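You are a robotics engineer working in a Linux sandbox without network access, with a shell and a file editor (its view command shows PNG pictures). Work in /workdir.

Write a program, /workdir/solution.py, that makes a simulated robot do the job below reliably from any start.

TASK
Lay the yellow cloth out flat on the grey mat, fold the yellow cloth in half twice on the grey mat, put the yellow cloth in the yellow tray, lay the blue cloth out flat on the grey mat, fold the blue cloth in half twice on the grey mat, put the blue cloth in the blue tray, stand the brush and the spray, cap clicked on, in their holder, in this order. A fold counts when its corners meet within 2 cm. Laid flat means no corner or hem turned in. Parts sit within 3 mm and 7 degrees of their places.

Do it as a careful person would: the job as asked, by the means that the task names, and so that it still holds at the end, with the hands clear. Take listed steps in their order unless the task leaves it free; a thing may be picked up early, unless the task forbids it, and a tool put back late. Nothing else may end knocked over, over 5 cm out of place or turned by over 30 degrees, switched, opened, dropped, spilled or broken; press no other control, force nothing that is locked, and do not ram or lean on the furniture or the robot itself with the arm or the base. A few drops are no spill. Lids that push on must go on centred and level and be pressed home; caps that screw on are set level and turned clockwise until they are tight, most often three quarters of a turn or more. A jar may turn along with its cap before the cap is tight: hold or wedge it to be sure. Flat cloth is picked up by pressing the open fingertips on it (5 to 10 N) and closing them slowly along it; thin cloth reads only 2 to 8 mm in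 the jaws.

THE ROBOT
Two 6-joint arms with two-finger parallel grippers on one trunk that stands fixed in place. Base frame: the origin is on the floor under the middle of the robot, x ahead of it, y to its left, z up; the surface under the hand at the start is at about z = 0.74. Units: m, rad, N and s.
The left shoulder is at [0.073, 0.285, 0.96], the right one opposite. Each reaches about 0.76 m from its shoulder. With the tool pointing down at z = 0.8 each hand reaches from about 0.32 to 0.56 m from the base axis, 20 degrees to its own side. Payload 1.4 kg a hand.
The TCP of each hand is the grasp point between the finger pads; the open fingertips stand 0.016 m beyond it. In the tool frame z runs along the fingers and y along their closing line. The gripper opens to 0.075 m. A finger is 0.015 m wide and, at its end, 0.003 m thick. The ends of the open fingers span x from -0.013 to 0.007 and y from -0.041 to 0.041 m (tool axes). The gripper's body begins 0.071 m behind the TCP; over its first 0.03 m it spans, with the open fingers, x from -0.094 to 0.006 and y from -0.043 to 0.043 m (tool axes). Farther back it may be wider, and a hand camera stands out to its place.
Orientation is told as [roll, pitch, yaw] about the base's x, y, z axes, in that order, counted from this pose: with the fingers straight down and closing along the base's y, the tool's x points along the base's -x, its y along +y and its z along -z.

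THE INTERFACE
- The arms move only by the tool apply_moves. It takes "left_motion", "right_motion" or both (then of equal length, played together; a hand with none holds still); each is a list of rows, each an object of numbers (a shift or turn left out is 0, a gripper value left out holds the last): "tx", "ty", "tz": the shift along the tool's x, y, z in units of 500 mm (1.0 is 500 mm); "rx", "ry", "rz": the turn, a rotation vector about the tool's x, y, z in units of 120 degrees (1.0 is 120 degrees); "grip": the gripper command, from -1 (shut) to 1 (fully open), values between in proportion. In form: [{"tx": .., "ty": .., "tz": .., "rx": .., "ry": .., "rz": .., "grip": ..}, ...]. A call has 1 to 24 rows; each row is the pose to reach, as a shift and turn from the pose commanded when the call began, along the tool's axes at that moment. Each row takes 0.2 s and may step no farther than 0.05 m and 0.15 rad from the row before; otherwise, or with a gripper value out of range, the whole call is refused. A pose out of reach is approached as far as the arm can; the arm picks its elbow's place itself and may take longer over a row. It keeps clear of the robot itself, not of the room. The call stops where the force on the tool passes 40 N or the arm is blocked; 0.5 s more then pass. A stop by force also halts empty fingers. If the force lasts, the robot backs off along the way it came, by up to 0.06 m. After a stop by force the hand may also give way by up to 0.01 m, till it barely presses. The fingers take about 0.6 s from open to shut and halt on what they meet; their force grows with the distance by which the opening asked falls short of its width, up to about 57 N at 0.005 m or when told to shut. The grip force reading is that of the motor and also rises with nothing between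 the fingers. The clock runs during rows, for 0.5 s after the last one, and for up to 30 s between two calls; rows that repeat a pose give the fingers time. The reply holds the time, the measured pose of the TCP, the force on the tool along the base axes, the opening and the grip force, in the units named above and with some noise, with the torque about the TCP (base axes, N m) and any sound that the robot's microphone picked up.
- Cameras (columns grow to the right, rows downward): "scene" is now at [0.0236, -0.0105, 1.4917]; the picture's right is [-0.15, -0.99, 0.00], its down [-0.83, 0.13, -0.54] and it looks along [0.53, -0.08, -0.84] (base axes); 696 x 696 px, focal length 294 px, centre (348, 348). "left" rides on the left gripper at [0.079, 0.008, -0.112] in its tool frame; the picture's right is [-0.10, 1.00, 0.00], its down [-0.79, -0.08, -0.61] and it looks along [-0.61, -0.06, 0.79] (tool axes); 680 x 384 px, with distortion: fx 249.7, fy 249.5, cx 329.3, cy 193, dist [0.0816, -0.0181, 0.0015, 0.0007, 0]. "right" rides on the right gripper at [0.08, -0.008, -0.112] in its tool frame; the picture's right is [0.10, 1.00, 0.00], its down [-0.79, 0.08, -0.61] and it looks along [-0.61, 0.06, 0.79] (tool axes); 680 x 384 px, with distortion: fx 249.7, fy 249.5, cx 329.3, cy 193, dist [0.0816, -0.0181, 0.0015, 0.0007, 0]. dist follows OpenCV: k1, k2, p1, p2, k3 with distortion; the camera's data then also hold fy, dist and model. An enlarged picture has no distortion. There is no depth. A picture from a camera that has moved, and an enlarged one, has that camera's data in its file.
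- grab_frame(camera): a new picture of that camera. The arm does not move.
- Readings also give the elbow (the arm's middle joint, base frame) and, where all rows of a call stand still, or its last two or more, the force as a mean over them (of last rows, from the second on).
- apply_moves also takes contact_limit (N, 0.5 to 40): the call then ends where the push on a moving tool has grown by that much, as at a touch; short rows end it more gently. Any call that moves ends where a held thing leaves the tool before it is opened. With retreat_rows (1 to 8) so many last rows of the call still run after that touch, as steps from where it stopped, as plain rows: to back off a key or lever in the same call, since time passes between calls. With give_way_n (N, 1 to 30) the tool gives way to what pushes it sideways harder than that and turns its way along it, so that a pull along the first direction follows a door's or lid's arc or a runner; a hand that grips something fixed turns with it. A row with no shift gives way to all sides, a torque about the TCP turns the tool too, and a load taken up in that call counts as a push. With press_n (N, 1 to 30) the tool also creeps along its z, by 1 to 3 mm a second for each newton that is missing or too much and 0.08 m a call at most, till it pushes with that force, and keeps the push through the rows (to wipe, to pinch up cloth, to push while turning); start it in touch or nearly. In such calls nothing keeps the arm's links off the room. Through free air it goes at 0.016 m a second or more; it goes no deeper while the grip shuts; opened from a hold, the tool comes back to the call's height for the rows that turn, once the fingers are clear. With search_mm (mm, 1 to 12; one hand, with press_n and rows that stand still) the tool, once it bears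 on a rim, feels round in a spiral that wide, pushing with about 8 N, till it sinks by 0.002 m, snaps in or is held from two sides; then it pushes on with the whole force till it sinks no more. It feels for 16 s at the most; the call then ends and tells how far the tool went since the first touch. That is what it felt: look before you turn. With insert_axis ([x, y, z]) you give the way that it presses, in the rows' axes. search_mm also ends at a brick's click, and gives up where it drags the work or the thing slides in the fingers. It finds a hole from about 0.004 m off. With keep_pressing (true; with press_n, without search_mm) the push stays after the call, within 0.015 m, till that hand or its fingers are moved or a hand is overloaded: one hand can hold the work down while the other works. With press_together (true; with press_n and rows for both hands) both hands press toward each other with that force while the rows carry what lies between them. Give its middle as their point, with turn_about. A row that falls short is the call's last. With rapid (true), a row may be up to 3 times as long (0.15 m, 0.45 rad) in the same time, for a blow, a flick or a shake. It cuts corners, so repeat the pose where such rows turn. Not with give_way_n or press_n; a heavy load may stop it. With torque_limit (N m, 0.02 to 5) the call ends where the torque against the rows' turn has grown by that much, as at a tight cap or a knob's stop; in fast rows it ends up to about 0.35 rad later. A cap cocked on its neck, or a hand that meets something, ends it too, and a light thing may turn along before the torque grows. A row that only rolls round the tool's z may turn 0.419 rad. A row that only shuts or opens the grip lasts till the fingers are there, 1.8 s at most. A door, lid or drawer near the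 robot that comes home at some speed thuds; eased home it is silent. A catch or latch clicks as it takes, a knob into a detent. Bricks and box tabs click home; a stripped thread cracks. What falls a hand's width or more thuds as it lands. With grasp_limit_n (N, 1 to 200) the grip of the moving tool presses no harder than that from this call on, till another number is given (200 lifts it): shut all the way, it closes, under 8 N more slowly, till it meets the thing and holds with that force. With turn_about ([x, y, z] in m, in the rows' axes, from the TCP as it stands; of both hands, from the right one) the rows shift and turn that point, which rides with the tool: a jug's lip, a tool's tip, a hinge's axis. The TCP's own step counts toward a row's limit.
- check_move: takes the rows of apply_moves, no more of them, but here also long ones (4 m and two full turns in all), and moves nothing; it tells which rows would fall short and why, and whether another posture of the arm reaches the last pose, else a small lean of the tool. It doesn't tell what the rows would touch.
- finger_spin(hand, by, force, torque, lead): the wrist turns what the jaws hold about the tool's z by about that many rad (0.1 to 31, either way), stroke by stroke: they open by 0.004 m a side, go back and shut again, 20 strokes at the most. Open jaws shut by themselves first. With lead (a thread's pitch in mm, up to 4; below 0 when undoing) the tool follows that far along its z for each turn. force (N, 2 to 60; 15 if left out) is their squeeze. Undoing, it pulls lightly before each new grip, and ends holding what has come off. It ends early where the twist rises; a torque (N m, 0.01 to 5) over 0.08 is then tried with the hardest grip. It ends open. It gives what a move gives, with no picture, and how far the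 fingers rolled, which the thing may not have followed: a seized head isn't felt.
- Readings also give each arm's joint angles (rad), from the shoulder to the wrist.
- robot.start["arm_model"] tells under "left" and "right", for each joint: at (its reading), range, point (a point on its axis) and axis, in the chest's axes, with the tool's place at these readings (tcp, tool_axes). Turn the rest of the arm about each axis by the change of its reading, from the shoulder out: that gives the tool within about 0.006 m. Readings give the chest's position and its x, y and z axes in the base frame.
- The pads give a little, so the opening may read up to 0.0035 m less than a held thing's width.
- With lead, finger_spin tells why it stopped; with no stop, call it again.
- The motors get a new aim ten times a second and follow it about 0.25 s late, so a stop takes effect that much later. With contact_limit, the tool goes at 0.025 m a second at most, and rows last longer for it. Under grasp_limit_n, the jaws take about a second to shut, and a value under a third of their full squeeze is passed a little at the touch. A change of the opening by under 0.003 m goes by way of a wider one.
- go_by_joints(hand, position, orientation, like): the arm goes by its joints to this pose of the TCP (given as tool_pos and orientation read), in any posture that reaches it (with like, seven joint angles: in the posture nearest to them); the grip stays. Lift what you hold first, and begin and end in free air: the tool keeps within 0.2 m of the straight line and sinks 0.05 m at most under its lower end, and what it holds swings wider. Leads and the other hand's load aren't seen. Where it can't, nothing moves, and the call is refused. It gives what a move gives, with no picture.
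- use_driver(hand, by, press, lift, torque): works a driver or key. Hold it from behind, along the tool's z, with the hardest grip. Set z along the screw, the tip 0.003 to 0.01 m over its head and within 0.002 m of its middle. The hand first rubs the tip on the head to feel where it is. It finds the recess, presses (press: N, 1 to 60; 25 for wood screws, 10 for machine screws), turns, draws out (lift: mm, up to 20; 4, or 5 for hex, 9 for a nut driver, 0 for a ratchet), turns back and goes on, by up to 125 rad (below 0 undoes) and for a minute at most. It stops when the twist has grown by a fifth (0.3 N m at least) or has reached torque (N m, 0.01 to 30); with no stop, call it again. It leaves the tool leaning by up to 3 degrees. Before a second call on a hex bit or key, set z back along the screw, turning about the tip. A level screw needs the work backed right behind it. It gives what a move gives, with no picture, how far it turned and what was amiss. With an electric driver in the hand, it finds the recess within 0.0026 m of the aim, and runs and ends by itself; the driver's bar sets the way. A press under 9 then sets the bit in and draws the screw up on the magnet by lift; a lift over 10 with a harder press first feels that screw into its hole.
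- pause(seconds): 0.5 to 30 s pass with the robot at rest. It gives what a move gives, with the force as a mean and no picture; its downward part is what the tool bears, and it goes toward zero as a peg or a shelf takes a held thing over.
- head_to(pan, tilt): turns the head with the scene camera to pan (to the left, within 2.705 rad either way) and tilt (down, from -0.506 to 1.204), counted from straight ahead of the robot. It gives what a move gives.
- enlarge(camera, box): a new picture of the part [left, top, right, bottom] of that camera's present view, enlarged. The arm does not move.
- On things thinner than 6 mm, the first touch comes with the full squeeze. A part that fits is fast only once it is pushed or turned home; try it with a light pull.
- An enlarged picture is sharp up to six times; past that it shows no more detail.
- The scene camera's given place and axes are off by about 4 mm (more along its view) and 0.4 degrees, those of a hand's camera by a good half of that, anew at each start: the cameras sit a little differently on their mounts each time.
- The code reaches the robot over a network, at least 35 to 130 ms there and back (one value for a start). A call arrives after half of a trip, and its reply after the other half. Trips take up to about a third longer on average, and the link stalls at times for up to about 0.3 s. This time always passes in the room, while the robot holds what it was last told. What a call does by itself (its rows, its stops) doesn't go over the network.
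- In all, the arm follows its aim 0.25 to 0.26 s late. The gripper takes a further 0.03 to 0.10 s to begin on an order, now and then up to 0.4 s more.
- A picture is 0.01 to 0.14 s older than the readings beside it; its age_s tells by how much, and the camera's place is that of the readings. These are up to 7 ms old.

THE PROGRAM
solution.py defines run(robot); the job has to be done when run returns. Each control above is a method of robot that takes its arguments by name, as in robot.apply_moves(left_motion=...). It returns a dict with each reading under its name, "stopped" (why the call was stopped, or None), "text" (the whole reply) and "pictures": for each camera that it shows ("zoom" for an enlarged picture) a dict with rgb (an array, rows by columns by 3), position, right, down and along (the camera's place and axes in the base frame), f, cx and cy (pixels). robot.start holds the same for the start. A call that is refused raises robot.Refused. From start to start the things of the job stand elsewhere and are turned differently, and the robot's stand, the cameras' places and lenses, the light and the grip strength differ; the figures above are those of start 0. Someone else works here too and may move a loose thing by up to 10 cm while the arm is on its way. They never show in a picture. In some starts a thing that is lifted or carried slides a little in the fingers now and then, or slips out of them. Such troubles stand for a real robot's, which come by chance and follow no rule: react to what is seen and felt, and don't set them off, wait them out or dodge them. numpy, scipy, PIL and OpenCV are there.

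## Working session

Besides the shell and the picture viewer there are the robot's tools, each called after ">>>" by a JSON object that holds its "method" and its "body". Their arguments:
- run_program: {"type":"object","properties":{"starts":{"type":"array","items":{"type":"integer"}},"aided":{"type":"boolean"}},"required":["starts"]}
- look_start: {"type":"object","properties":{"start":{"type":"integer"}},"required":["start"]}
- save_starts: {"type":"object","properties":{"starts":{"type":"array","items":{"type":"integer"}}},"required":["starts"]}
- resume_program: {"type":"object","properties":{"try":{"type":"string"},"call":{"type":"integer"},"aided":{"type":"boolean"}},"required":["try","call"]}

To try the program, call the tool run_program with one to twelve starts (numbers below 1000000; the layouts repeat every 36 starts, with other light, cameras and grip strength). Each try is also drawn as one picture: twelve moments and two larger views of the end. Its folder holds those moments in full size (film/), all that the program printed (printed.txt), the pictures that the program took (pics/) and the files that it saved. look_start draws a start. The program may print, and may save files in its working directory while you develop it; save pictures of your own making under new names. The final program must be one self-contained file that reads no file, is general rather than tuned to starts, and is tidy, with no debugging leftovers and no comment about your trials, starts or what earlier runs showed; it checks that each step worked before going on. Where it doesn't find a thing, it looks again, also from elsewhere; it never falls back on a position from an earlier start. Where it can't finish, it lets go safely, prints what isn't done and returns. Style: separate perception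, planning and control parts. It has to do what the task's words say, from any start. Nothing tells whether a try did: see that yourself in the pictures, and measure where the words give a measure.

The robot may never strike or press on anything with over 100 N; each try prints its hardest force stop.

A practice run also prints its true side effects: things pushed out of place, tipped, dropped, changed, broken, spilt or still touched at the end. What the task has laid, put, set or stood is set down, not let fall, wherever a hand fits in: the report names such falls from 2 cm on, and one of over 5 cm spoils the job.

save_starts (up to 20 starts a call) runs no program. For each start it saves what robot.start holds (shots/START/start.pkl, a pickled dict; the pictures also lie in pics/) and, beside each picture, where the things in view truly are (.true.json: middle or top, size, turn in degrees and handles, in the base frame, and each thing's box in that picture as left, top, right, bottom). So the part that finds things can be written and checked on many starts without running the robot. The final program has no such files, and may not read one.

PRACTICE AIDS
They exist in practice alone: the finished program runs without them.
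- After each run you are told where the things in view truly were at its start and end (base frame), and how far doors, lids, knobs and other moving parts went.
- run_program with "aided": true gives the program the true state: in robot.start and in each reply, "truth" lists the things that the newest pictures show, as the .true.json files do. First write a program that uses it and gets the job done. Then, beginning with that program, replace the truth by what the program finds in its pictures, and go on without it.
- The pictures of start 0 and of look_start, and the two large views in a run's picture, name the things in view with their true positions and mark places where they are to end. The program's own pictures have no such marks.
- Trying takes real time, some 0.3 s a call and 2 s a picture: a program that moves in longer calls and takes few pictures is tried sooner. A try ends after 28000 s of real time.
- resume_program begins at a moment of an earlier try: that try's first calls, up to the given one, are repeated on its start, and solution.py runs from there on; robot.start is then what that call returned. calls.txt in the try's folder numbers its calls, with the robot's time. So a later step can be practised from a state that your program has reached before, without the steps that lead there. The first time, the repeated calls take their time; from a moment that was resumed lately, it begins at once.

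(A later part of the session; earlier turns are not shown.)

```bash
cd /workdir; cat src/40_plan.py src/45_clothplan.py
```

```text
# ----------------------------------------------------------------------------
# Planning: the room, and hand poses in it
# ----------------------------------------------------------------------------

JOINT_MARGIN, ARM_GAP, ROOM_GAP = 0.12, 0.014, 0.012
MOST_LEAN = 0.7
PINCH_OPENING = 0.04


class Room:
    """Both arms and what they must keep clear of."""

    PLATE = np.array([0.203, 0.447, 0.008])  # the plate under the arms: front edge, half width, half thickness
    PLATE_HEIGHT, ARM_FOOT = 0.88, 0.07
    LEFT_LIMIT = 0.475  # of the work space, from the mat's middle

    def __init__(self, arms, mat):
        self.arms, self.mat = arms, mat
        self.things = {}

    def gap(self, hand, pose, opening=PINCH_OPENING, ignore=()):
        """The least room between this arm and anything but the other arm."""
        arm = self.arms[hand]
        balls = arm.balls(pose, opening)
        x, y, z, radius = balls.T
        beyond = np.maximum(np.c_[x, abs(y), abs(z - self.PLATE_HEIGHT)] - self.PLATE, 0)
        foot = np.hypot(np.hypot(x - arm.base[0], y - arm.base[1]), np.maximum(z - 1.0, 0)) - self.ARM_FOOT
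        gaps = [(np.linalg.norm(beyond, axis=1) - radius).min(), (foot - radius).min(),
                (self.mat.middle[1] + self.LEFT_LIMIT - y - radius).min(),
                (z - radius - TABLE)[len(FINGER_BALLS):].min()]
        low = balls[z - radius < TABLE + 0.12]
        return min(gaps + [clearance(low, thing) for name, thing in self.things.items() if name not in ignore and len(low)])

    def allows(self, hand, *poses, **options):
        return all(self.arms[hand].margin(pose) > JOINT_MARGIN and self.gap(hand, pose, **options) > ROOM_GAP
                   for pose in poses)

    def apart(self, poses, least=ARM_GAP):
        return len(poses) < 2 or clearance(*(self.arms[hand].balls(poses[hand]) for hand in HANDS)) > least

    def swing_is_free(self, starts, ends):
        """Whether the arms can turn their joints evenly from these poses to those."""
        joints = {hand: np.linspace(self.arms[hand].joints(starts[hand]), self.arms[hand].joints(ends[hand]), 14)
                  for hand in ends}
        for k in range(12, 0, -1):
            poses = {hand: self.arms[hand].chain(joints[hand][k])[0] for hand in ends}
            if not self.apart(poses, 0.01) or any(self.gap(hand, pose) < 0.006 for hand, pose in poses.items()):
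                return False
        return True

    def way_in(self, poses):
        """Poses to pass between the parking places and these, or None."""
        parked = {hand: parking_pose(hand) for hand in poses}
        if self.swing_is_free(parked, poses):
            return []
        for rise, aside, ahead in itertools.product((0.07, 0.14, 0.2), (0.0, 0.05), (0.0, 0.05)):
            via = {hand: self.raised(hand, pose, [ahead, SIDE[hand] * aside, rise]) for hand, pose in poses.items()}
            if all(via.values()) and self.swing_is_free(via, poses) and self.swing_is_free(parked, via):
                return [via]
        return None

    def raised(self, hand, pose, shift):
        """The fingertips shifted so, with the hand tilted outward as far as the arm needs; or None."""
        outward = unit(pose.p[:2] - self.arms[hand].base[:2])
        poses = (tip_pose(pose.tip + shift, tilted(tilt * outward) @ pose.R) for tilt in np.arange(0, 0.9, 0.05))
        return next((pose for pose in poses if self.allows(hand, pose)), None)


def rim_balls(tray):
    return np.array([[*at(place, TRAY_RIM - 0.002), -0.003] for place in resampled(tray.place(SQUARE * TRAY_HALF), 0.012)])


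def column_balls(place, radius, height):
    return np.array([[*at(place, z), radius] for z in np.arange(height - radius / 2, 0, -radius)])


def parking_pose(hand):
    return Pose(np.array([0.33, 0.29 if hand == "left" else -0.34, 1.14]), tool_axes(0.0, 0.75))


def tilted(tilt):
    """The turn that makes downward fingers point toward tilt, by the angle that is its length."""
    return rot(np.r_[-left_of(tilt), 0.0])


@dataclass
class Pinch:
    """Where and how a hand sets its open fingertips on the table."""
    place: np.ndarray
    yaw: float
    lean: float
    opening: float = PINCH_OPENING
    anchor: float = 0.0  # 1 or -1: the finger on that side of the tool's y stays put as the jaws close
    roll: float = 0.0  # lifts the finger on the tool's +y side

    def pose(self, height=0.0, width=None):
        """The hand's pose, so high above the table, when the jaws have closed to this width."""
        closed = 0.0 if width is None else self.opening - width
        place = self.place + self.anchor * closed / 2 * left_of(along(self.yaw))
        axes = rot(np.r_[self.roll * along(self.yaw), 0.0]) @ tool_axes(self.yaw, self.lean)
        return tip_pose(at(place, height + 0.005 * abs(np.sin(self.lean))), axes)


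@dataclass
class Hold:
    """Where a hand holds cloth in the air; tilt is the level direction of its fingers, times the angle."""
    point: np.ndarray
    yaw: float
    tilt: np.ndarray

    def pose(self):
        return tip_pose(self.point, tilted(self.tilt) @ tool_axes(self.yaw))


def azimuth(room, hand, place):
    return heading(place[:2] - room.arms[hand].base[:2])


def own_turn(room, hand, place, yaw):
    """The same direction, counted within half a turn of the arm's own."""
    return azimuth(room, hand, place) + wrap(yaw - azimuth(room, hand, place))


def reachable_hold(room, hand, point, yaw, tilt=(0.0, 0.0)):
    """The hold nearest to the wished one that the arm can take, or None."""
    bearing = azimuth(room, hand, point)
    yaw = float(np.clip(yaw, bearing - 1.8, bearing + 1.8))
    for more in sorted(np.arange(-0.6, 1.3, 0.1), key=abs):
        hold = Hold(point, yaw, np.asarray(tilt) + more * along(bearing))
        if room.allows(hand, hold.pose()):
            return hold
    return None


def pair_of_holds(room, points, yaws, least_spread=0.1):
    """Holds for both hands, tilted away from each other as far as it takes, or None."""
    across = unit(points["left"][:2] - points["right"][:2])
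    for spread in np.arange(least_spread, 0.95, 0.1):
        holds = {hand: reachable_hold(room, hand, points[hand], yaws[hand], -SIDE[hand] * spread * across)
                 for hand in HANDS}
        if all(holds.values()) and room.apart({hand: hold.pose() for hand, hold in holds.items()}):
            return holds
    return None


def leaning_pinches(room, hand, places, yaw, **options):
    """For each lean at which the hand can set its fingertips down at all these places, those pinches; best first."""
    leans = sorted(np.arange(-0.4, MOST_LEAN + 0.01, 0.1), key=lambda lean: abs(lean - 0.12))
    rows = ([Pinch(place, own_turn(room, hand, places[0], yaw), lean, **options) for place in places] for lean in leans)
    return [row for row in rows if room.allows(hand, *(pinch.pose() for pinch in row), row[-1].pose(0.04))]


def pinch_place(cloth, target, yaw, opening=PINCH_OPENING, inset=0.002):
    """The place nearest to the target at which both fingertips stand on the cloth, or None."""
    places = Grid(target, 0.05, 0.002).points()[..., :2].reshape(-1, 2)
    feet = turned(SQUARE * [0.005, opening / 2 + 0.002], yaw)
    places = places[cloth.grid.look_up(cloth.depth, places[:, None] + feet).min(1) >= inset]
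    return places[np.linalg.norm(places - target, axis=1).argmin()] if len(places) else None


def pinch_options(room, hand, cloth, target, yaws, yaw_cost, opening=PINCH_OPENING):
    """The pinches near a point of the cloth that the hand can take, each with its cost, the cheapest first."""
    options = []
    for yaw in yaws:
        place = pinch_place(cloth, target, yaw, opening)
        for pinch, in [] if place is None else leaning_pinches(room, hand, [place], yaw, opening=opening):
            options.append((yaw_cost(pinch.yaw) + 2 * (pinch.lean - 0.1) ** 2 + 20 * norm(place - target), pinch))
    return sorted(options, key=lambda option: option[0])


def pair_of_pinches(room, options, most=40):
    """The cheapest pair among both hands' options that the arms can get to, and its cost; or None."""
    balls = {hand: [room.arms[hand].balls(pinch.pose()) for _, pinch in options[hand][:most]] for hand in HANDS}
    pairs = sorted(itertools.product(*(range(len(balls[hand])) for hand in HANDS)),
                   key=lambda pair: options["left"][pair[0]][0] + options["right"][pair[1]][0])
    apart = ((left, right) for left, right in pairs if clearance(balls["left"][left], balls["right"][right]) > ARM_GAP)
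    for left, right in itertools.islice(apart, 6):
        chosen = {"left": options["left"][left], "right": options["right"][right]}
        if room.way_in({hand: pinch.pose(0.04) for hand, (_, pinch) in chosen.items()}) is not None:
            return sum(cost for cost, _ in chosen.values()), {hand: pinch for hand, (_, pinch) in chosen.items()}
    return None


# ----------------------------------------------------------------------------
# Planning: spreading, folding and stowing a cloth
# ----------------------------------------------------------------------------

CLOTH_SIDE = 0.25


@dataclass
class Carry:
    """A pinch by one or both hands, the way they then go, and how they let go."""
    pinches: dict
    way: list  # poses per hand, step by step
    onward: np.ndarray  # the direction in which the cloth is laid down
    spread: dict = None  # per hand, the pinch that is undone to draw the pleat out


def spreading(room, hand, inner, yaw, onward, opening=PINCH_OPENING):
    """Ways to open the jaws on the table while the inner finger stays at this place."""
    anchor = -np.sign(left_of(along(yaw)) @ onward)
    end = inner - anchor * opening / 2 * left_of(along(yaw))
    return [row[-1] for row in leaning_pinches(room, hand, [inner - 0.02 * onward, end], yaw, anchor=anchor, opening=opening)
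            if abs(row[-1].yaw - yaw) < 1e-6]


def pair_way(room, stations, yaws):
    """Both hands' poses along stations of (middle, height, gap, turn), or None."""
    way = []
    for middle, height, gap, turn in stations:
        points = {hand: at(middle + SIDE[hand] * gap / 2 * along(np.pi / 2 + turn), height) for hand in HANDS}
        holds = pair_of_holds(room, points, {hand: yaws[hand] + turn for hand in HANDS})
        if holds is None:
            return None
        way.append({hand: hold.pose() for hand, hold in holds.items()})
    return way


def rising(start, end, count=3):
    """Stations from one to the other that gain their height early."""
    return [tuple(a + (min(1.0, 1.5 * share) if k == 1 else share) * (b - a) for k, (a, b) in enumerate(zip(start, end)))
            for share in np.linspace(0, 1, count + 1)]


def laying(length):
    """How far short of its end, and how high, a hand goes that lays down cloth hanging so long."""
    return [(length + 0.045, length + 0.03), (length + 0.015, length - 0.005), (length / 2 + 0.015, length / 2),
            (0.025, 0.02), (0.0, 0.004)]


def station_of(pinches, height):
    across = pinches["left"].place - pinches["right"].place
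    return (pinches["left"].place + pinches["right"].place) / 2, height, norm(across), wrap(heading(across) - np.pi / 2)


def plan_hang(room, cloth, first, second, targets, length=CLOTH_SIDE, style=(0.87, 0.0, 0.0, 0.04, 0.004)):
    """Lift the cloth by two corners that follow each other, and lay it down at one of the targets."""
    plans = []
    slant, inset_along, inset_across, opening, stretch = style
    for way, corners in ((1.0, {"right": first, "left": second}), (-1.0, {"left": first, "right": second})):
        if abs(wrap(heading(corners["left"].place - corners["right"].place) - np.pi / 2)) > 1.7:
            continue
        hems = {hand: corner.edges[int(corner is first)] for hand, corner in corners.items()}
        zero = {hand: heading(hems[hand]) + SIDE[hand] * np.pi / 2 for hand in HANDS}
        options = {}
        for hand in HANDS:
            best = zero[hand] - way * SIDE[hand] * slant
            offset = np.array([inset_along, inset_across]) + (opening / 2 * along(slant) if inset_along else 0)
            options[hand] = pinch_options(
                room, hand, cloth, corners[hand].place + offset[0] * hems[hand] - offset[1] * way * along(zero[hand]),
                [best + turn + half for turn in (-0.25, 0, 0.25) for half in (0, np.pi)],
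                lambda yaw: 8 * wrap(yaw - best, np.pi) ** 2 + 3 * max(0, abs(wrap(yaw - zero[hand] + SIDE[hand] * 0.7)) - 1.7), opening)
        pair = pair_of_pinches(room, options)
        if pair is None:
            continue
        cost, pinches = pair
        yaws = {hand: wrap(pinches[hand].yaw - zero[hand] + SIDE[hand] * 0.7) - SIDE[hand] * 0.7 for hand in HANDS}
        held = {}
        for hand, pinch in pinches.items():
            fingers = pinch.place + np.outer([-1, 1], left_of(along(pinch.yaw))) * pinch.opening / 2
            held[hand] = turned(max(fingers - corners[hand].place, key=norm), -zero[hand])
        gap = length + stretch - sum(abs(point[1]) for point in held.values())
        inset = np.mean([abs(point[0]) for point in held.values()])
        hang, onward = CLOTH_SIDE - inset, np.array([way, 0.0])
        for rank, target in enumerate(targets):
            end = target + onward * (CLOTH_SIDE / 2 - inset)
            spreads = [spreading(room, hand, end + [0, SIDE[hand] * gap / 2], yaws[hand], onward, opening) for hand in HANDS]
            spread = next(({"left": left, "right": right} for left, right in itertools.product(*spreads)
                           if room.apart({"left": left.pose(0, 0), "right": right.pose(0, 0)})), None)
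            stations = [(end - onward * (short + 0.015), height, gap, 0.0) for short, height in laying(hang)[:-1]]
            start = station_of(pinches, 0.04)
            lifting = rising((*start[:2], min(start[2], gap), start[3]), stations[0])
            poses = spread and pair_way(room, lifting + stations[1:], yaws)
            if poses:
                plans.append((cost + 0.2 * rank + 0.3 * abs(start[3]), Carry(pinches, poses, onward, spread)))
                break
    return min(plans, key=lambda plan: plan[0], default=None)


def plan_drag(room, hand, cloth, corner, route, height):
    """Draw the cloth by a corner along a route, and lay that corner out at its end."""
    onward = unit(route[-1] - route[-2] if len(route) > 1 else route[0] - corner.place)
    turn = wrap(heading(onward) - heading(-corner.inward))
    best = heading(corner.inward) + np.pi / 2
    options = pinch_options(room, hand, cloth, corner.place,
                            [best + more + half for more in (-0.6, -0.3, 0, 0.3, 0.6) for half in (0, np.pi)],
                            lambda yaw: 2 * wrap(yaw - best, np.pi) ** 2)
    for _, pinch in options[:12]:
        for share in (1.0, 0.7, 0.4):
            spreads = spreading(room, hand, route[-1], pinch.yaw + share * turn, onward)
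            if not spreads:
                continue
            places = [pinch.place, *route[:-1], route[-1] - 0.06 * onward]
            holds = [reachable_hold(room, hand, at(place, z), pinch.yaw + k / (len(places) - 1) * share * turn)
                     for k, (place, z) in enumerate(zip(places, np.broadcast_to(height, len(places))))]
            if all(holds):
                way = [pinch.pose(0.03), *(hold.pose() for hold in holds)]
                return Carry({hand: pinch}, [{hand: pose} for pose in way], onward, {hand: spreads[0]})
    return None


def plan_fold(room, ends, length, target, onward, inset):
    """Pinch a cloth at both ends of its middle line, lift it double and lay it down with its middle at target."""
    plans, line = [], unit(ends[0] - ends[1])
    places = [ends[0] - inset * line, ends[1] + inset * line]
    for order in (places, places[::-1]):
        options = {hand: sorted(((2 * (pinch.lean - 0.1) ** 2 + 0.1 * abs(pinch.yaw - azimuth(room, hand, place)), pinch)
                                 for yaw in (heading(line), heading(-line))
                                 for pinch, in leaning_pinches(room, hand, [place], yaw)), key=lambda option: option[0])
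                   for hand, place in zip(HANDS, order)}
        pair = pair_of_pinches(room, options)
        if pair is None:
            continue
        cost, pinches = pair
        start = station_of(pinches, 0.03)
        gap, turn = start[2] + 0.003, start[3] + wrap(heading(onward) - start[3], np.pi)
        yaws = {hand: pinches[hand].yaw - start[3] for hand in HANDS}
        hang = length / 2 - PINCH_OPENING / 2
        end = target + onward * (hang - length / 4)
        stations = [(start[0], hang + 0.025, gap, start[3])] + [(end - onward * short, height, gap, turn) for short, height in laying(hang)]
        way = pair_way(room, stations, yaws)
        if way:
            plans.append((cost, Carry(pinches, [{hand: pinch.pose(0.03) for hand, pinch in pinches.items()}] + way, onward)))
    return min(plans, key=lambda plan: plan[0], default=(0, None))[1]
```

```bash
cd /workdir; cat src/50_control.py src/60_setup.py dev/xlib.py dev/dbg.py
```

```text
# ----------------------------------------------------------------------------
# Control: moves, cameras and touches
# ----------------------------------------------------------------------------

ROW_TIME, MAX_ROWS = 0.2, 24


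def grip_value(opening):
    return float(np.clip(2 * opening / FULL_OPENING - 1, -1, 1))


class Motion:
    """Moves the hands between true poses, keeping track of what is commanded."""

    def __init__(self, robot):
        self.robot = robot
        self.reply = robot.start
        self.arms = {hand: Arm(hand) for hand in HANDS}
        self.command = {hand: self.reading(hand) for hand in HANDS}
        self.opening = {hand: FULL_OPENING if self.width(hand) > 0.07 else self.width(hand) for hand in HANDS}

    def call(self, name, **arguments):
        reply = getattr(self.robot, name)(**arguments)
        if "left_tool_pos" in reply:
            self.reply = reply
        return reply

    def reading(self, hand):
        turn = Rotation.from_euler("xyz", self.reply[hand + "_orientation"]).as_matrix()
        return Pose(np.array(self.reply[hand + "_tool_pos"], float), turn @ POINTING_DOWN)

    def pose(self, hand):
        return self.arms[hand].true_pose(self.reading(hand))

    def width(self, hand):
        return self.reply[hand + "_gripper_width"]

    def force(self, hand):
        return np.array(self.reply[hand + "_force"], float)

    def _rows(self, hand, steps):
        start, rows = self.command[hand], []
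        for pose, opening in steps:
            shift = start.R.T @ (pose.p - start.p) / 0.5
            turn = rot_vector(start.R.T @ pose.R) / np.radians(120)
            values = map(float, (*shift, *turn, grip_value(opening)))
            rows.append(dict(zip(("tx", "ty", "tz", "rx", "ry", "rz", "grip"), values)))
        return rows

    def play(self, steps, **options):
        """Run rows of (commanded pose, opening) per hand. Returns why they ended early, or None."""
        count = max(map(len, steps.values()))
        steps = {hand: rows + rows[-1:] * (count - len(rows)) for hand, rows in steps.items()}
        for first in range(0, count, MAX_ROWS):
            part = {hand: rows[first:first + MAX_ROWS] for hand, rows in steps.items()}
            reply = self.call("apply_moves", **{hand + "_motion": self._rows(hand, rows)
                                                for hand, rows in part.items()}, **options)
            cut = reply["stopped"] or next((key for key in reply if "out of reach" in key), None)
            for hand, rows in part.items():
                self.command[hand], self.opening[hand] = rows[-1]
                if cut or "press_n" in options:
                    self.command[hand] = self.reading(hand)
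            if cut:
                return cut
        return None

    def steps(self, ways, speed, openings=None, leads=None):
        """Rows through the true poses in ways, all hands passing theirs together."""
        rows = {hand: [] for hand in ways}
        last = dict(self.command)
        for poses in zip(*ways.values()):
            goal = {hand: self.arms[hand].reading_for(pose) for hand, pose in zip(ways, poses)}
            goal = {hand: pose.led(leads[hand]) if leads else pose for hand, pose in goal.items()}
            count = max(max(norm(goal[hand].p - last[hand].p) / (speed * ROW_TIME),
                            norm(rot_vector(last[hand].R.T @ goal[hand].R)) / 0.14) for hand in ways)
            count = max(1, int(np.ceil(count)))
            for hand in ways:
                opening = (openings or {}).get(hand, self.opening[hand])
                rows[hand] += [(last[hand].towards(goal[hand], (k + 1) / count), opening) for k in range(count)]
            last.update(goal)
        return rows

    def move(self, ways, speed=0.22, openings=None, leads=None, **options):
        return self.play(self.steps(ways, speed, openings, leads), **options)

    def travel(self, ways, openings=None):
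        """Go through these true poses in free air, turning the joints evenly."""
        rows = {hand: [] for hand in ways}
        last = {hand: self.arms[hand].joints(self.command[hand]) for hand in ways}
        for poses in zip(*ways.values()):
            goal = {hand: self.arms[hand].joints(self.arms[hand].reading_for(pose)) for hand, pose in zip(ways, poses)}
            for count in itertools.count(1):
                part = {hand: [self.arms[hand].chain(q)[0] for q in np.linspace(last[hand], goal[hand], count + 1)]
                        for hand in ways}
                if all(norm(b.p - a.p) < 0.06 and norm(rot_vector(a.R.T @ b.R)) < 0.24
                       for way in part.values() for a, b in zip(way, way[1:])):
                    break
            for hand in ways:
                rows[hand] += [(pose, (openings or {}).get(hand, self.opening[hand])) for pose in part[hand][1:]]
            last = goal
        return self.play({hand: way + way[-1:] for hand, way in rows.items()}, rapid=True)

    def lead(self, hand):
        """How far the command is ahead of the reading."""
        command, reading = self.command[hand], self.reading(hand)
        return Pose(command.p - reading.p, command.R @ reading.R.T)

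    def press(self, poses, force):
        """From just above, press down at these true poses. Returns the leads that keep the push."""
        lags = {hand: self.lead(hand) for hand in poses}
        leads = {hand: lags[hand].led(self.arms[hand].give(pose, -force * UP)) for hand, pose in poses.items()}
        rows = self.steps({hand: [pose] for hand, pose in poses.items()}, 0.1, leads=lags)
        for hand, pose in poses.items():
            touch, opening = rows[hand][-1]
            push = self.arms[hand].reading_for(pose).led(leads[hand])
            count = int(max(norm(push.p - touch.p) / 0.04, norm(rot_vector(touch.R.T @ push.R)) / 0.12)) + 1
            rows[hand] += [(touch.towards(push, k / count), opening) for k in range(count + 1)]
        self.play(rows)
        return leads

    def settle(self, goals, reach=0.0015, turn=0.006, tries=4):
        """Push the commands on until the hands, which trail them, stand at these true poses."""
        goals = {hand: self.arms[hand].reading_for(pose) for hand, pose in goals.items()}
        for _ in range(tries):
            steps = {}
            for hand, goal in goals.items():
                now, command = self.reading(hand), self.command[hand]
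                shift, twist = goal.p - now.p, rot_vector(goal.R @ now.R.T)
                if norm(shift) > reach or norm(twist) > turn:
                    shift, twist = np.clip(shift, -0.02, 0.02), np.clip(twist, -0.06, 0.06)
                    steps[hand] = [(Pose(command.p + shift, rot(twist) @ command.R), self.opening[hand])]
            if not steps:
                return None
            cut = self.play(steps)
            if cut:
                return cut
        return None

    def grip(self, openings, rows=1, **options):
        """Take the jaws to these openings evenly, with the hands standing still."""
        return self.play({hand: [(self.command[hand], self.opening[hand] + (goal - self.opening[hand]) * (k + 1) / rows)
                                 for k in range(rows)] for hand, goal in openings.items()}, **options)


class Cameras:
    """Takes pictures and gives them their cameras' true poses."""

    def __init__(self, motion):
        self.motion = motion
        self.correction = Pose(np.zeros(3), np.eye(3))
        self.wide = {}

    def _take(self, camera, name, **arguments):
        reply = self.motion.call(name, camera=camera, **arguments)
        view = View(next(iter(reply["pictures"].values())))
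        if camera == "scene":
            view.pose = Pose(view.told.p + self.correction.p, self.correction.R @ view.told.R)
        else:
            view.pose = self.motion.arms[camera].true_camera(self.motion.reading(camera), view.told)
        return view

    def whole(self, camera):
        self.wide[camera] = self._take(camera, "grab_frame")
        return self.wide[camera]

    def enlarged(self, camera, box):
        return self._take(camera, "enlarge", box=[int(round(v)) for v in box])

    def scene(self, places, border=0.0, height=0.0):
        """An enlarged scene picture that holds these places on the table."""
        wide = self.wide["scene"]
        corners = [at(place + border * corner, z) for place in np.atleast_2d(places)
                   for corner in SQUARE for z in (0.0, height)]
        pixels = wide.project(corners)
        size = len(wide.rgb)
        half = float(np.clip(np.ptp(pixels, axis=0).max() / 2, size / 12, size / 2))
        middle = np.clip((pixels.min(0) + pixels.max(0)) / 2, half, size - half)
        return self.enlarged("scene", [*(middle - half), *(middle + half)])


def sighting_poses(arm, mat):
    """Hand poses of varied posture from which the camera sees most of the mat."""
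    wishes = [(-0.16, 0.08, 0.20, 0.1, 0.15), (-0.08, 0.07, 0.15, 1.3, 0.15), (-0.05, 0.10, 0.13, 0.7, 0.45),
              (-0.14, -0.04, 0.16, 0.0, 0.35), (-0.02, 0.00, 0.13, 1.0, 0.10), (-0.12, 0.02, 0.21, 0.6, 0.20),
              (-0.10, 0.13, 0.14, 0.9, 0.05)]
    poses = []
    for x, y, height, yaw, lean in wishes:
        point = at(mat.place([x, y * arm.side]), height)
        point[0] = max(point[0], 0.26)
        options = (Pose(point, tool_axes(-arm.side * yaw, lean + more)) for more in np.arange(0, 0.5, 0.05))
        poses += list(itertools.islice((pose for pose in options if arm.margin(pose) > 0.15), 1))
    return poses


def set_up(motion, cameras):
    """Clear the view, find the mat and calibrate the scene camera and both arms against it."""
    motion.move({hand: [parking_pose(hand)] for hand in HANDS}, openings=dict.fromkeys(HANDS, FULL_OPENING))
    for pan, tilt in ((-0.1, 1.0), (0.1, 0.9), (-0.3, 0.9)):
        motion.call("head_to", pan=pan, tilt=tilt)
        mat = find_mat(cameras.whole("scene"))
        view = mat and cameras.scene(mat.middle, MAT_HALF + 0.04)
        fit = mat and fit_camera_to_mat(view, mat, (25, 12, 5, 3))
        if fit:
            break
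    else:
        raise Failed("the mat was not found")
    shift = (view.told.p - fit[0].p) * [1, 1, 0]
    mat.middle = mat.middle + shift[:2]
    cameras.correction = Pose(fit[0].p + shift - view.told.p, fit[0].R @ view.told.R.T)
    cameras.wide["scene"].pose = fit[0].moved(shift)
    for hand in HANDS:
        arm, sightings = motion.arms[hand], []
        fingertips = fingertip_gaps(cameras.enlarged(hand, [250, 120, 420, 216]), motion.reading(hand),
                                    motion.width(hand))
        for pose in sighting_poses(arm, mat):
            motion.travel({hand: [pose]})
            view = cameras.whole(hand)
            fit = fit_camera_to_mat(view, mat, (32, 15, 6, 3), gripper_shadow(view))
            if fit:
                sightings.append(Sighting(motion.reading(hand), view.told, *fit))
                arm.errors = fit_arm_errors(arm, sightings, fingertips)
        DBG(hand, len(sightings), 'sightings, last err', fit and np.degrees(rot_vector(fit[0].R @ view.pose.R.T)).round(2), fit and ((fit[0].p - view.pose.p) * 1e3).round(1), bool(fingertips))
        if len(sightings) < 3:
            raise Failed(f"the {hand} camera does not see the mat")
        motion.travel({hand: [parking_pose(hand)]})
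    return mat


def tipz(m, h):
    p = m.pose(h); return round(((p.tip[2] - TABLE) - 0.005 * abs(p.R[2, 0])) * 1e3, 1)
def state(m, hs):
    return ' | '.join(f"{h[0]} {m.pose(h).tip[:2].round(3)} z={tipz(m,h)} tilt={np.degrees(m.pose(h).R[2,1]):.1f} w={m.width(h)*1e3:.1f} g={m.reply[h+'_gripper_force']:.0f} F={m.force(h).round(0)}" for h in hs) + f" t={m.reply['time_s']} #{_CALLS[0]}"
def ways(lst): return {h: [d[h] for d in lst] for h in lst[0]}
class X:
    def __init__(s, robot):
        s.m = Motion(robot); s.c = Cameras(s.m); s.mat = set_up(s.m, s.c); s.room = Room(s.m.arms, s.mat); DBG(s.mat, NOW(s.m), _os.getcwd())
        s.rng = np.random.default_rng(int(robot.start['pictures']['scene']['f'] * 1e4)); s.strip = {h: [] for h in HANDS}; s.photos = True
    def snap(s, hs, label):
        for h in hs if s.photos and label.startswith(getattr(s,'keep','')) else ():
            im = cv2.resize(s.c.enlarged(h, [235, 75, 435, 188]).rgb, (400, 226), interpolation=cv2.INTER_AREA); im = np.clip(im.astype(np.float32) ** 0.8 * 3.3, 0, 255).astype(np.uint8)
            cv2.putText(im, f'{h[0]} {label} w={s.m.width(h)*1e3:.1f}', (3, 16), 0, 0.55, (255, 0, 255), 2); s.strip[h].append(im)
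    def flush(s, name):
        for h in HANDS:
            if s.strip[h]: SAVE(f'strip_{name}_{h[0]}', np.hstack(s.strip[h])); s.strip[h] = []
    def land(s, poses, force):
        m = s.m; up = {h: p.moved(0.009 * UP) for h, p in poses.items()}
        m.move({h: [p.moved(-0.004 * UP)] for h, p in up.items()}, speed=0.15); m.settle(up, reach=0.003, turn=0.008, tries=2)
        L = m.press(poses, force); DBG(' landed', state(m, poses), 'miss', [((m.pose(h).tip - p.tip)[:2] * 1e3).round(1).tolist() for h, p in poses.items()])
        return L
    def approach(s, P):
        ends = {h: p.pose(0.04) for h, p in P.items()}; via = s.room.way_in(ends)
        if via is None or s.m.travel(ways(via + [ends]), openings={h: p.opening for h, p in P.items()}): raise Failed('approach')
    def close(s, P, L, floor, rows=8):
        m = s.m; R = {}
        for h, p in P.items():
            R[h] = [(m.arms[h].reading_for(p.pose(floor, p.opening * max(0, 1 - (k + 1.5) / rows))).led(L[h]).moved(0.001 * (k % 2) * np.r_[along(p.yaw), 0]), p.opening * (1 - (k + 1) / rows)) for k in range(rows)]
        cut = m.play(R)
        if cut: m.grip(dict.fromkeys(P, 0.0))
        DBG(' closed', bool(cut), state(m, P))
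    def pinch(s, P, press=6, floor=0.001, tries=3):
        m = s.m; s.approach(P); todo = dict(P)
        for k in range(tries):
            L = s.land({h: p.pose(floor) for h, p in todo.items()}, press + 4 * k); s.snap(todo, 'landed')
            s.close(todo, L, floor); s.snap(todo, 'closed')
            todo = {h: p for h, p in todo.items() if m.width(h) < 0.0005}
            if not todo: return True
            DBG(' MISSED', list(todo), k)
            m.grip({h: p.opening for h, p in todo.items()}); m.move({h: [p.pose(0.02)] for h, p in todo.items()})
        return False
    def withdraw(s, hs, dz=0.05):
        m = s.m; up = {h: s.room.raised(h, m.pose(h), dz * UP) or m.pose(h).moved(dz * UP) for h in hs}
        m.move(ways([up]), speed=0.15); s.snap(hs, 'up'); via = s.room.way_in(up) or []
        m.travel(ways(via + [{h: parking_pose(h) for h in hs}]))
    def spread(s, S, onward, floor, sweep, press):
        m = s.m; on = np.r_[onward, 0]; back = -0.015 * on
        at0 = {h: p.pose(floor, 0.0).moved(back) for h, p in S.items()}
        m.move({h: [p.moved(0.022 * UP + sweep * on)] for h, p in at0.items()}, speed=0.12); s.snap(S, f'sweep{sweep}')
        m.move({h: [p.moved(0.008 * UP + 0.6 * sweep * on), p.moved(0.003 * UP)] for h, p in at0.items()}, speed=0.06)
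        m.settle({h: p.moved(0.004 * UP) for h, p in at0.items()}, reach=0.005, turn=0.012, tries=1)
        L = m.press(at0, press); DBG(' pressed', state(m, S)); s.snap(S, f'press{press}')
        n = 8; rows = {h: [(m.arms[h].reading_for(p.pose(floor, p.opening * min(1, (k + 2) / n)).moved(back * max(-0.3, 1 - (k + 1) / 4))).led(L[h]), p.opening * (k + 1) / n) for k in range(n)] for h, p in S.items()}
        m.play(rows); DBG(' spread', state(m, S), [p.place.round(3).tolist() for p in S.values()]); s.snap(S, 'spread')
    def carry(s, plan, name, floor=0.001, endfloor=0.001, speed=0.15, sweep=0.02, press=4, shake=0):
        m = s.m; P = plan.pinches; DBG('carry', name, sweep, press, {h: (p.place.round(3).tolist(), round(np.degrees(p.yaw)), round(float(p.lean), 2)) for h, p in P.items()})
        s.widths = None
        if s.pinch(P, floor=floor):
            if shake:
                m.move(ways(plan.way[:4]), speed=speed); top = dict(m.command)
                m.play({h: [(top[h].moved(np.array(d)), 0.0) for d in ([0, 0, -0.06], [0, 0, 0], [0.05, 0, -0.03], [0, 0, 0], [0.05, 0, -0.03], [0, 0, 0], [0, 0, 0], [0, 0, 0], [0, 0, 0], [0, 0, 0], [0, 0, 0])] for h in P}, rapid=True)
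            m.move(ways(plan.way[4 * shake:]), speed=speed); DBG(' carried', state(m, P)); s.widths = [round(m.width(h) * 1e3, 1) for h in P]
            if plan.spread: s.spread(plan.spread, plan.onward, endfloor, sweep, press)
            else:
                s.snap(P, 'down'); m.grip(dict.fromkeys(P, 0.018)); m.move({h: [m.pose(h).moved([*0.02 * plan.onward, 0.008])] for h in P})
        else: m.grip(dict.fromkeys(P, 0.04))
        s.withdraw(P); s.flush(name)
    def look(s, colour, tray, name):
        v = s.c.scene(s.mat.middle + [0, 0.03 if colour == 'yellow' else -0.05], 0.26); cl = find_cloth(v, colour, tray); q = Quad(cl); SAVE(name, v); SAVE(name, DRAW(cl, q.corners))
        DBG(name, 'area', round(cl.area * 1e4), 'len', (q.lengths * 1e3).round(), 'cgap', (q.corner_gaps * 1e3).round(), 'hgap', (q.hem_gaps * 1e3).round(), [(k.place.round(3).tolist(), round(k.quality, 2)) for k in cl.corners if k.quality > 0.05], NOW(s.m))
        return cl, q
def four(cl):
    best = None
    for q in itertools.combinations(sorted(cl.corners, key=lambda k: k.index), 4):
        p = np.array([k.place for k in q])
        e = np.r_[np.linalg.norm(p - np.roll(p, 1, 0), axis=1) - 0.25, np.linalg.norm(p - np.roll(p, 2, 0), axis=1)[:2] - 0.3536]
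        if best is None or norm(e) < best[0]: best = (norm(e), q)
    return best
def run(robot):
    try: go(robot)
    except Exception as e:
        import traceback; DBG(traceback.format_exc())

import pickle as _pk, time as _time, os as _os
np.set_printoptions(precision=4, suppress=True, linewidth=200)
_T0 = _time.time()
def DBG(*a):
    with open('log.txt', 'a') as f: print(*a, file=f)
_N = [0]
def SAVE(name, obj):
    _N[0] += 1
    if isinstance(obj, np.ndarray):
        cv2.imwrite(f'd{_N[0]:03d}_{name}.jpg', obj[..., ::-1] if obj.ndim == 3 else obj, [1, 92])
    else:
        d = {k: ((v.p, v.R) if isinstance(v, Pose) else v) for k, v in obj.__dict__.items()}
        _pk.dump(d, open(f'd{_N[0]:03d}_{name}.pk', 'wb'))
def LOAD(f):
    v = View.__new__(View); d = _pk.load(open(f, 'rb'))
    v.__dict__.update({k: (Pose(*x) if isinstance(x, tuple) else x) for k, x in d.items()}); return v
_call = Motion.call
_CALLS = [0]
def _logged(self, name, **k):
    t0 = self.reply['time_s']; r = _call(self, name, **k); _CALLS[0] += 1
    n = len(k.get('left_motion', k.get('right_motion', [])))
    with open('texts.txt', 'a') as f: print(f'#{_CALLS[0]} {name} rows={n} dt={r.get("time_s", t0) - t0:.1f}', ' | '.join(l for l in r['text'].split('\n') if not any(w in l for w in ('elbow', 'chest', 'torque:', 'head pan', 'orientation'))) if name == 'apply_moves' else '', file=f)
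    cut = r.get('stopped') or next((key + ' ' + str(r[key]) for key in r if 'out of reach' in key), None)
    extra = [l for l in r['text'].split('\n') if ('sound' in l or 'leant' in l or 'heard' in l)]
    if cut or extra: DBG('   !', _CALLS[0], name, cut, extra)
    if 'truth' in r: self.truth = {**getattr(self, 'truth', {}), **{t['name']: t for t in r['truth']}}
    return r
Motion.call = _logged
def NOW(m): return f"[#{_CALLS[0]} t={m.reply['time_s']} real={_time.time()-_T0:.0f}]"
def DRAW(cloth, marks=(), scale=2):
    im = cv2.resize(cloth.top, None, fx=scale, fy=scale, interpolation=cv2.INTER_CUBIC)
    P = lambda p: tuple(int(v) for v in np.round((cloth.grid.pixel(p) + 0.5) * scale - 0.5))
    for c in cloth.corners:
        col = (255, 0, 0) if c.quality > 0.3 else (255, 255, 255)
        cv2.circle(im, P(c.place), 4, col, 1)
        cv2.putText(im, f'{c.quality:.2f}', P(c.place + 0.012 * c.inward), 0, 0.5, col, 1)
    for p in marks: cv2.drawMarker(im, P(p), (255, 0, 255), 1, 12, 2)
    cv2.putText(im, f'A={cloth.area*1e4:.0f}', (2, im.shape[0] - 5), 0, 0.6, (0, 255, 0), 1)
    n = max(im.shape[:2] + (330 * scale,)); out = np.zeros((n, n, 3), np.uint8); out[:im.shape[0], :im.shape[1]] = im
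    return out
```

```bash
cd /workdir; cat dev/e7.py; echo ------; cat dev/e6.py; echo -----; cat dev/corners.py dev/seq.py; ls runs | tail -30; ls runs/017_start*/ | head -80; nproc; free -g
```

```text
STY={'B':((0.87,0,0,0.04,-0.008),0.0),'C':((1.57,0.009,0.016,0.046,0.0),0.0),'D':((1.57,0.009,0.016,0.046,0.0),0.025),'E':((1.57,0.009,0.007,0.04,0.0),0.01),'F':((0.3,0.008,0.009,0.04,-0.002),0.0)}
def quad_corners(cl,q):
    out=[]
    for k,p in enumerate(q.corners):
        near=[c for c in cl.corners if norm(c.place-p)<0.035]; i=int(np.linalg.norm(cl.outline-p,axis=1).argmin())
        best=max(near,key=lambda c:c.quality,default=None); ed=np.array([unit(q.corners[k-1]-p),unit(q.corners[(k+1)%4]-p)])
        if best is None or best.quality<0.25: best=Corner(cl.outline[i],i,ed,None,1.57,0.1)
        if q.corner_gaps[k]<0.006: best=Corner(best.place,best.index,ed,None,1.57,max(best.quality,0.6))
        out.append(best)
    return out
def pairs(cl,q):
    if cl.area>0.054 and abs(q.lengths-0.25).max()<0.03:
        K=quad_corners(cl,q); return [(K[i].quality+K[(i+1)%4].quality,K[i],K[(i+1)%4],0.25) for i in range(4)]
    out=[]; n=len(cl.outline)
    for a,b in itertools.permutations([k for k in cl.corners if k.angle<2.2],2):
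        arc=(b.index-a.index)%n; ch=norm(a.place-b.place)
        if not(0.13<ch<0.275) or arc>340: continue
        bulge=max(0,(-(cl.stretch(a.index,0,arc)-a.place)@left_of(unit(b.place-a.place))).max())
        L=min(0.25,ch+0.6*(arc/1e3-ch)) if bulge<0.02 else min(0.25,ch)
        sharp=lambda k:max(k.quality,0.3*np.clip((2.1-k.angle)/0.6,0,1))
        out.append((sharp(a)+sharp(b)-5*abs(L-0.25)-12*bulge,a,b,L))
    return sorted(out,key=lambda t:-t[0])[:6]
def pull(x,cl,hands):
    room,mat=x.room,x.mat; opts=[]
    for K in cl.corners:
        out=unit(K.place-cl.middle)
        for d in itertools.product(np.arange(-0.12,0.13,0.04),repeat=2):
            dest=mat.place(d); u=unit(dest-K.place); L=norm(dest-K.place)
            if L<0.08 or K.angle>2.2: continue
            opts.append((norm(dest-0.17*u-mat.middle)*6-out@u*1.0-K.quality*0.5-0.2*(2.2-K.angle),K,dest))
    for _,K,dest in sorted(opts,key=lambda t:t[0])[:60]:
        for h in sorted(HANDS,key=lambda h:-SIDE[h]*K.place[1])[:1]:
            if norm(dest-x.m.arms[h].base[:2])>0.62: continue
            p=plan_drag(room,h,cl,K,[dest],0.05)
            if p and room.way_in({h:p.pinches[h].pose(0.04)}) is not None: return p
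def go(robot):
    x=X(robot); m,c,mat,room=x.m,x.c,x.mat,x.room; rng=x.rng; no=int(_os.getcwd().split('start')[-1]); col='blue' if no in BLUE else 'yellow'
    x.keep=('closed','sweep','spread','up'); trays={}
    for cc,sg in (('yellow',1),('blue',-1)):
        v=c.scene(mat.place([[-0.24,0.08*sg],[0.25,0.47*sg]])); trays[cc]=find_tray(v,cc); room.things[cc]=rim_balls(trays[cc])
        if cc==col: cl=find_cloth(v,cc,trays[cc]); SAVE('heap',v); SAVE('heap',DRAW(cl))
    tray=trays[col]; c.whole('scene'); v=c.scene(mat.place([[-0.22,-0.25],[0.22,-0.62]]),0.0,0.1); SAVE('items',v)
    for n in ('screen spray','dust brush','spray cap'):
        if n in m.truth: t=m.truth[n]; room.things[n]=column_balls(t['centre'],t['size'][0]/2,t['size'][2])
    room.things['holder']=np.vstack([column_balls(mat.place([dx,-0.43]),0.022,0.025) for dx in (-0.03,0,0.03)])
    cy=np.clip(0,mat.middle[1]-0.025,mat.middle[1]+0.025); targets=[np.array([mat.middle[0]+dx,cy]) for dx in (-0.01,-0.025,-0.04,0.01,0.025)]
    q=None
    for k in range(9):
        if m.reply['time_s']>235: break
        name=rng.choice(list(STY)); shake=int(rng.random()<0.5); plans=[]; t0=_time.time()
        if norm(cl.middle-mat.middle)<0.17:
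            for nm in (name,'B'):
                for sc,a,b,L in pairs(cl,q):
                    p=plan_hang(room,cl,a,b,targets,L,STY[nm][0])
                    if p: plans.append((p[0]-4*sc,p[1],a,b,L))
                if plans: name=nm; break
        DBG('plan time',round(_time.time()-t0,1))
        if not plans:
            p=pull(x,cl,HANDS)
            if not p: DBG('no plan'); break
            x.carry(p,'drag',sweep=0,press=5); cl,q=x.look(col,tray,'dragged'); continue
        _,p,a,b,L=min(plans,key=lambda p:p[0]); DBG('pair',a.place,b.place,round(a.quality,2),round(b.quality,2),round(L,3))
        def gaps(q,pl,pr):
            i,j=(int(np.linalg.norm(q.corners-pp,axis=1).argmin()) for pp in (pl,pr)); return (q.corner_gaps[[i,j,(2*i-j)%4,(2*j-i)%4]]*1e3).round().astype(int).tolist()
        before=gaps(q,p.pinches['left'].place,p.pinches['right'].place); a0=cl.area
        SAVE('plan',DRAW(cl,[pp.place+sg*pp.opening/2*left_of(along(pp.yaw)) for pp in p.pinches.values() for sg in (-1,1)]))
        x.carry(p,'hang'+name,speed=0.18,sweep=STY[name][1],press=6,shake=shake); cl,q=x.look(col,tray,'laid')
        DBG('RES',col,name,'shake',shake,'way',int(p.onward[0]),'area',round(a0*1e4),round(cl.area*1e4),'before',before,'after',gaps(q,p.spread['left'].place,p.spread['right'].place),'hem',int(q.hem_gaps.max()*1e3),'w',x.widths)
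BLUE=(1,4,21,24,31,34)
------
def quad_corners(cl,q):
    out=[]
    for k,p in enumerate(q.corners):
        near=[c for c in cl.corners if norm(c.place-p)<0.035]; i=int(np.linalg.norm(cl.outline-p,axis=1).argmin())
        best=max(near,key=lambda c:c.quality,default=None)
        if best is None or best.quality<0.25: best=Corner(cl.outline[i],i,np.array([unit(q.corners[k-1]-p),unit(q.corners[(k+1)%4]-p)]),None,1.57,0.1)
        out.append(best)
    return out
def one(x,place,yaw,**k):
    o=[(2*(p.lean-0.1)**2+abs(p.yaw-azimuth(x.room,h,place))*0.1+norm(place-x.m.arms[h].base[:2]),h,p) for h in HANDS for half,sg in ((0,1),(np.pi,-1)) for p, in leaning_pinches(x.room,h,[place],yaw+half,**{n:(v*sg if n in('anchor','roll') else v) for n,v in k.items()})[:1]]
    return min(o,key=lambda t:t[0])[1:] if o else (None,None)
def remedy(x,cl,q,k,kind):
    m=x.m; d=q.inward(k); i=int(np.argmax(np.where(abs((cl.outline-q.corners[k])@left_of(d))<0.004,-(cl.outline-q.corners[k])@d,-1))); edge=cl.outline[i]; DBG('remedy',kind,edge)
    if kind=='slide':
        h,p=one(x,edge+0.003*d,heading(d)+np.pi/2,opening=0.0)
        if not h: return
        x.approach({h:p}); L=x.land({h:p.pose(0.001)},4); x.snap([h],'landed')
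        m.move({h:[p.pose(0.001).moved([*0.04*d,0])]},speed=0.04,leads=L); x.snap([h],'in'); m.move({h:[p.pose(0.001).moved([*-0.01*d,0])]},speed=0.04,leads=L); x.snap([h],'out')
    if kind=='across':
        h,p=one(x,edge+0.03*d,heading(d))
        if not h: return
        if x.pinch({h:p},tries=1):
            m.move({h:[p.pose(0.05).moved([*0.01*d,0])]}); x.snap([h],'lift'); m.move({h:[p.pose(0.02).moved([*0.0*d,0]),p.pose(0.002).moved([*0.03*d,0])]},speed=0.06); x.snap([h],'down')
            L=m.press({h:p.pose(0.001).moved([*0.03*d,0])},4); m.move({h:[p.pose(0.001)]},speed=0.03,leads=L,openings={h:0.04})
        m.grip({h:0.04}); x.snap([h],'open')
    if kind=='bumps':
        h,p=one(x,edge+0.003*d,heading(d),opening=0.018)
        if not h: return
        x.approach({h:p}); L=x.land({h:p.pose(0.001)},8); x.snap([h],'landed'); m.grip({h:0.04}); x.snap([h],'open')
    if kind=='inboard':
        h,p=one(x,edge+0.045*d,heading(d)+np.pi/2)
        if not h: return
        if x.pinch({h:p},tries=1):
            m.move({h:[p.pose(0.06)]}); x.snap([h],'lift'); m.move({h:[p.pose(0.03).moved([*-0.01*d,0]),p.pose(0.003).moved([*0.04*d,0])]},speed=0.06); x.snap([h],'down')
            L=m.press({h:p.pose(0.001).moved([*0.04*d,0])},4); m.move({h:[p.pose(0.001).moved([*-0.005*d,0])]},speed=0.04,leads=L,openings={h:0.04})
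        m.grip({h:0.04}); x.snap([h],'open')
    x.withdraw([h]); x.flush('remedy_'+kind)
def go(robot):
    x=X(robot); m,c,mat,room=x.m,x.c,x.mat,x.room; rng=x.rng
    var=lambda:dict(sweep=float(rng.choice([0,0.02,0.02])),press=int(rng.choice([3,6])))
    for k in range(3):
        v=c.scene(mat.place([[-0.24,-0.1 if k else 0.08],[0.25,0.47]])); tray=tray if k else find_tray(v,'yellow'); cl=find_cloth(v,'yellow',tray)
        if cl.middle[1]<mat.middle[1]+0.12: break
        A,B=sorted(sorted(cl.corners,key=lambda k:-k.quality)[:2],key=lambda k:k.place[0])
        opts=[(A,a,b) for a,b in ((0.02,-0.09),(0,-0.08),(-0.03,-0.07),(-0.05,-0.05),(-0.07,-0.03))]
        if rng.random()<0.5: opts=[(B,a,b) for a,b in ((0.09,-0.07),(0.06,-0.07),(0.04,-0.06))]+opts
        x.carry(next(p for p in (plan_drag(room,'left',cl,K,[mat.place([a,b])],0.04) for K,a,b in opts) if p),'drag',**var())
    cl,q=x.look('yellow',tray,'dragged')
    cy=np.clip(0,mat.middle[1]-0.025,mat.middle[1]+0.025); targets=[np.array([mat.middle[0]+dx,cy]) for dx in (-0.01,-0.025,-0.04,0.01,0.025)]
    for k in range(4):
        K=quad_corners(cl,q); plans=[]
        for i in range(4):
            a,b=K[i],K[(i+1)%4]; p=plan_hang(room,cl,a,b,targets)
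            if p: plans.append((p[0]-3*(a.quality+b.quality),p[1]))
        if not plans: DBG('no plan'); break
        x.carry(min(plans,key=lambda p:p[0])[1],'hang',speed=0.17,**var()); cl,q=x.look('yellow',tray,'laid')
        for kind in rng.permutation(['slide','across','bumps','inboard']):
            if cl.area<0.059 or q.corner_gaps.max()<0.012: break
            remedy(x,cl,q,int(q.corner_gaps.argmax()),kind); cl,q=x.look('yellow',tray,'after_'+kind)
        if k>=1 and cl.area>0.059: break
    mids=sorted(q.midpoints,key=lambda p:p[1]); on=np.array([1.0,0]); T=np.array([min(mat.middle[0]+0.02,0.46),cy])
    x.carry(plan_fold(room,[mids[0],mids[3]],0.25,T,on,0.014),'fold',speed=0.11); cl,q=x.look('yellow',tray,'fold1')
    for share,kind in zip((0.5,0.2,0.8),rng.permutation(['along15','overedge','v4','v4roll','v5','both'])):
        k=int(q.midpoints[:,0].argmin()); a,b=q.corners[k],q.corners[(k+1)%4]; d=left_of(unit(b-a)); e=a+share*(b-a); e=cl.outline[np.linalg.norm(cl.outline-e,axis=1).argmin()]
        across=heading(d)-np.pi/2
        h,p={'along15':lambda:one(x,e+0.008*d,heading(d),opening=0.05),'overedge':lambda:one(x,e+0.002*d,heading(d)),'v4':lambda:one(x,e+0.013*d,across,anchor=1.0,roll=0.02),
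             'v4roll':lambda:one(x,e+0.013*d,across,anchor=1.0,roll=0.08),'v5':lambda:one(x,e+0.013*d,across,roll=0.05),'both':lambda:one(x,e+0.024*d,across,anchor=1.0)}[kind]()
        DBG('layers',kind,h,p)
        if not h: continue
        if x.pinch({h:p},press=15 if kind=='along15' else 6,floor=0.002,tries=1):
            m.move({h:[p.pose(0.04,0.0).moved([*0.012*d,0])]},speed=0.08); DBG(' lifted',state(m,[h])); x.snap([h],kind); m.move({h:[p.pose(0.006,0.0)]},speed=0.08)
            L=m.press({h:p.pose(0.002,0.0)},3); m.move({h:[p.pose(0.002)]},speed=0.03,leads=L,openings={h:p.opening})
        m.grip({h:p.opening}); x.withdraw([h]); x.flush('layers_'+kind); cl,q=x.look('yellow',tray,'after_'+kind)
-----
"""corners.py out colour files.pk... : 4 corner close-ups per picture."""
import sys; sys.path.insert(0,'/workdir/dev')
from S import *
rows=[]
for f in sys.argv[3:]:
    v=LOAD(f); cl=find_cloth(v,sys.argv[2]); q=Quad(cl); ims=[]
    for k in np.argsort([heading(p-q.middle) for p in q.corners])[::-1]:
        g=Grid(q.corners[k]+0.025*q.inward(k),0.04,0.0004); im=v.sample(v.rgb,g.points(0.002)).astype(np.float32)
        ref=np.median(im[v.sample(cl.mask,g.points(0.002))>0].max(-1)); im=np.clip((im/ref)**1.6*190,0,255).astype(np.uint8)
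        cv2.putText(im,f"{f.split('start')[1][:7]} {q.corner_gaps[k]*1e3:.0f}",(2,12),0,0.45,(255,0,255),1); ims.append(im)
    rows.append(np.hstack(ims))
if len(rows)%2: rows.append(rows[0]*0)
cv2.imwrite(sys.argv[1],np.vstack([np.hstack(rows[k:k+2]) for k in range(0,len(rows),2)])[...,::-1])
"""seq.py out run starts pattern width maxcols: one row per start."""
import sys,glob,re
from PIL import Image,ImageDraw
out,run,starts,pat,w,mc=sys.argv[1:7]; w=int(w); mc=int(mc); rows=[]
for s in starts.split(','):
    fs=[f for f in sorted(glob.glob(f'/workdir/runs/{run}_start{s}/d*.jpg')) if re.search(pat,f.split('/')[-1])]
    rows+=[(s,fs[k:k+mc]) for k in range(0,len(fs),mc)]
W=Image.new('RGB',(w*max(len(f) for _,f in rows),w*len(rows)))
for r,(s,fs) in enumerate(rows):
    for c,f in enumerate(fs):
        i=Image.open(f).convert('RGB'); k=w/max(i.size); i=i.resize((int(i.size[0]*k),int(i.size[1]*k)),Image.LANCZOS); ImageDraw.Draw(i).text((2,1),s+' '+f.split('/')[-1][1:-4],fill=(255,80,255)); W.paste(i,(c*w,r*w))
W.save(out)
015_start32
015_start6
015_start7
016_start0
016_start12
016_start14
016_start15
016_start2
016_start32
016_start6
017_start0
017_start12
017_start14
017_start15
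017_start2
017_start32
017_start6
017_start7
018_start0
018_start1
018_start11
018_start14
018_start21
018_start24
018_start3
018_start31
018_start34
018_start4
018_start8
018_start9
runs/017_start0/:
calls.txt
d001_strip_drag_l.jpg
d002_dragged.pk
d003_dragged.jpg
d004_strip_hang_l.jpg
d005_strip_hang_r.jpg
d006_laid.pk
d007_laid.jpg
d008_strip_hang_l.jpg
d009_strip_hang_r.jpg
d010_laid.pk
d011_laid.jpg
d012_strip_fold_l.jpg
d013_strip_fold_r.jpg
d014_fold1.pk
d015_fold1.jpg
d016_strip_layers_v4roll_l.jpg
d017_after_v4roll.pk
d018_after_v4roll.jpg
d019_strip_layers_along15_l.jpg
d020_after_along15.pk
d021_after_along15.jpg
d022_strip_layers_v5_r.jpg
d023_after_v5.pk
d024_after_v5.jpg
film
film.png
log.txt
pics
printed.txt
solution.py
texts.txt

runs/017_start12/:
calls.txt
d001_strip_drag_l.jpg
d002_strip_drag_l.jpg
d003_dragged.pk
d004_dragged.jpg
d005_strip_hang_l.jpg
d006_strip_hang_r.jpg
d007_laid.pk
d008_laid.jpg
d009_strip_hang_l.jpg
d010_strip_hang_r.jpg
d011_laid.pk
d012_laid.jpg
d013_strip_remedy_across_l.jpg
d014_after_across.pk
d015_after_across.jpg
d016_strip_hang_l.jpg
d017_strip_hang_r.jpg
d018_laid.pk
d019_laid.jpg
d020_strip_hang_l.jpg
d021_strip_hang_r.jpg
d022_laid.pk
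d023_laid.jpg
d024_strip_fold_l.jpg
d025_strip_fold_r.jpg
d026_fold1.pk
d027_fold1.jpg
d028_strip_layers_v4_l.jpg
d029_after_v4.pk
d030_after_v4.jpg
d031_strip_layers_v5_l.jpg
d032_after_v5.pk
d033_after_v5.jpg
film
film.png
log.txt
pics
printed.txt
solution.py
texts.txt

runs/017_start14/:
calls.txt
d001_strip_drag_l.jpg
2
               total        used        free      shared  buff/cache   available
Mem:               3           0           3           0           0           3
Swap:              0           0           0
```

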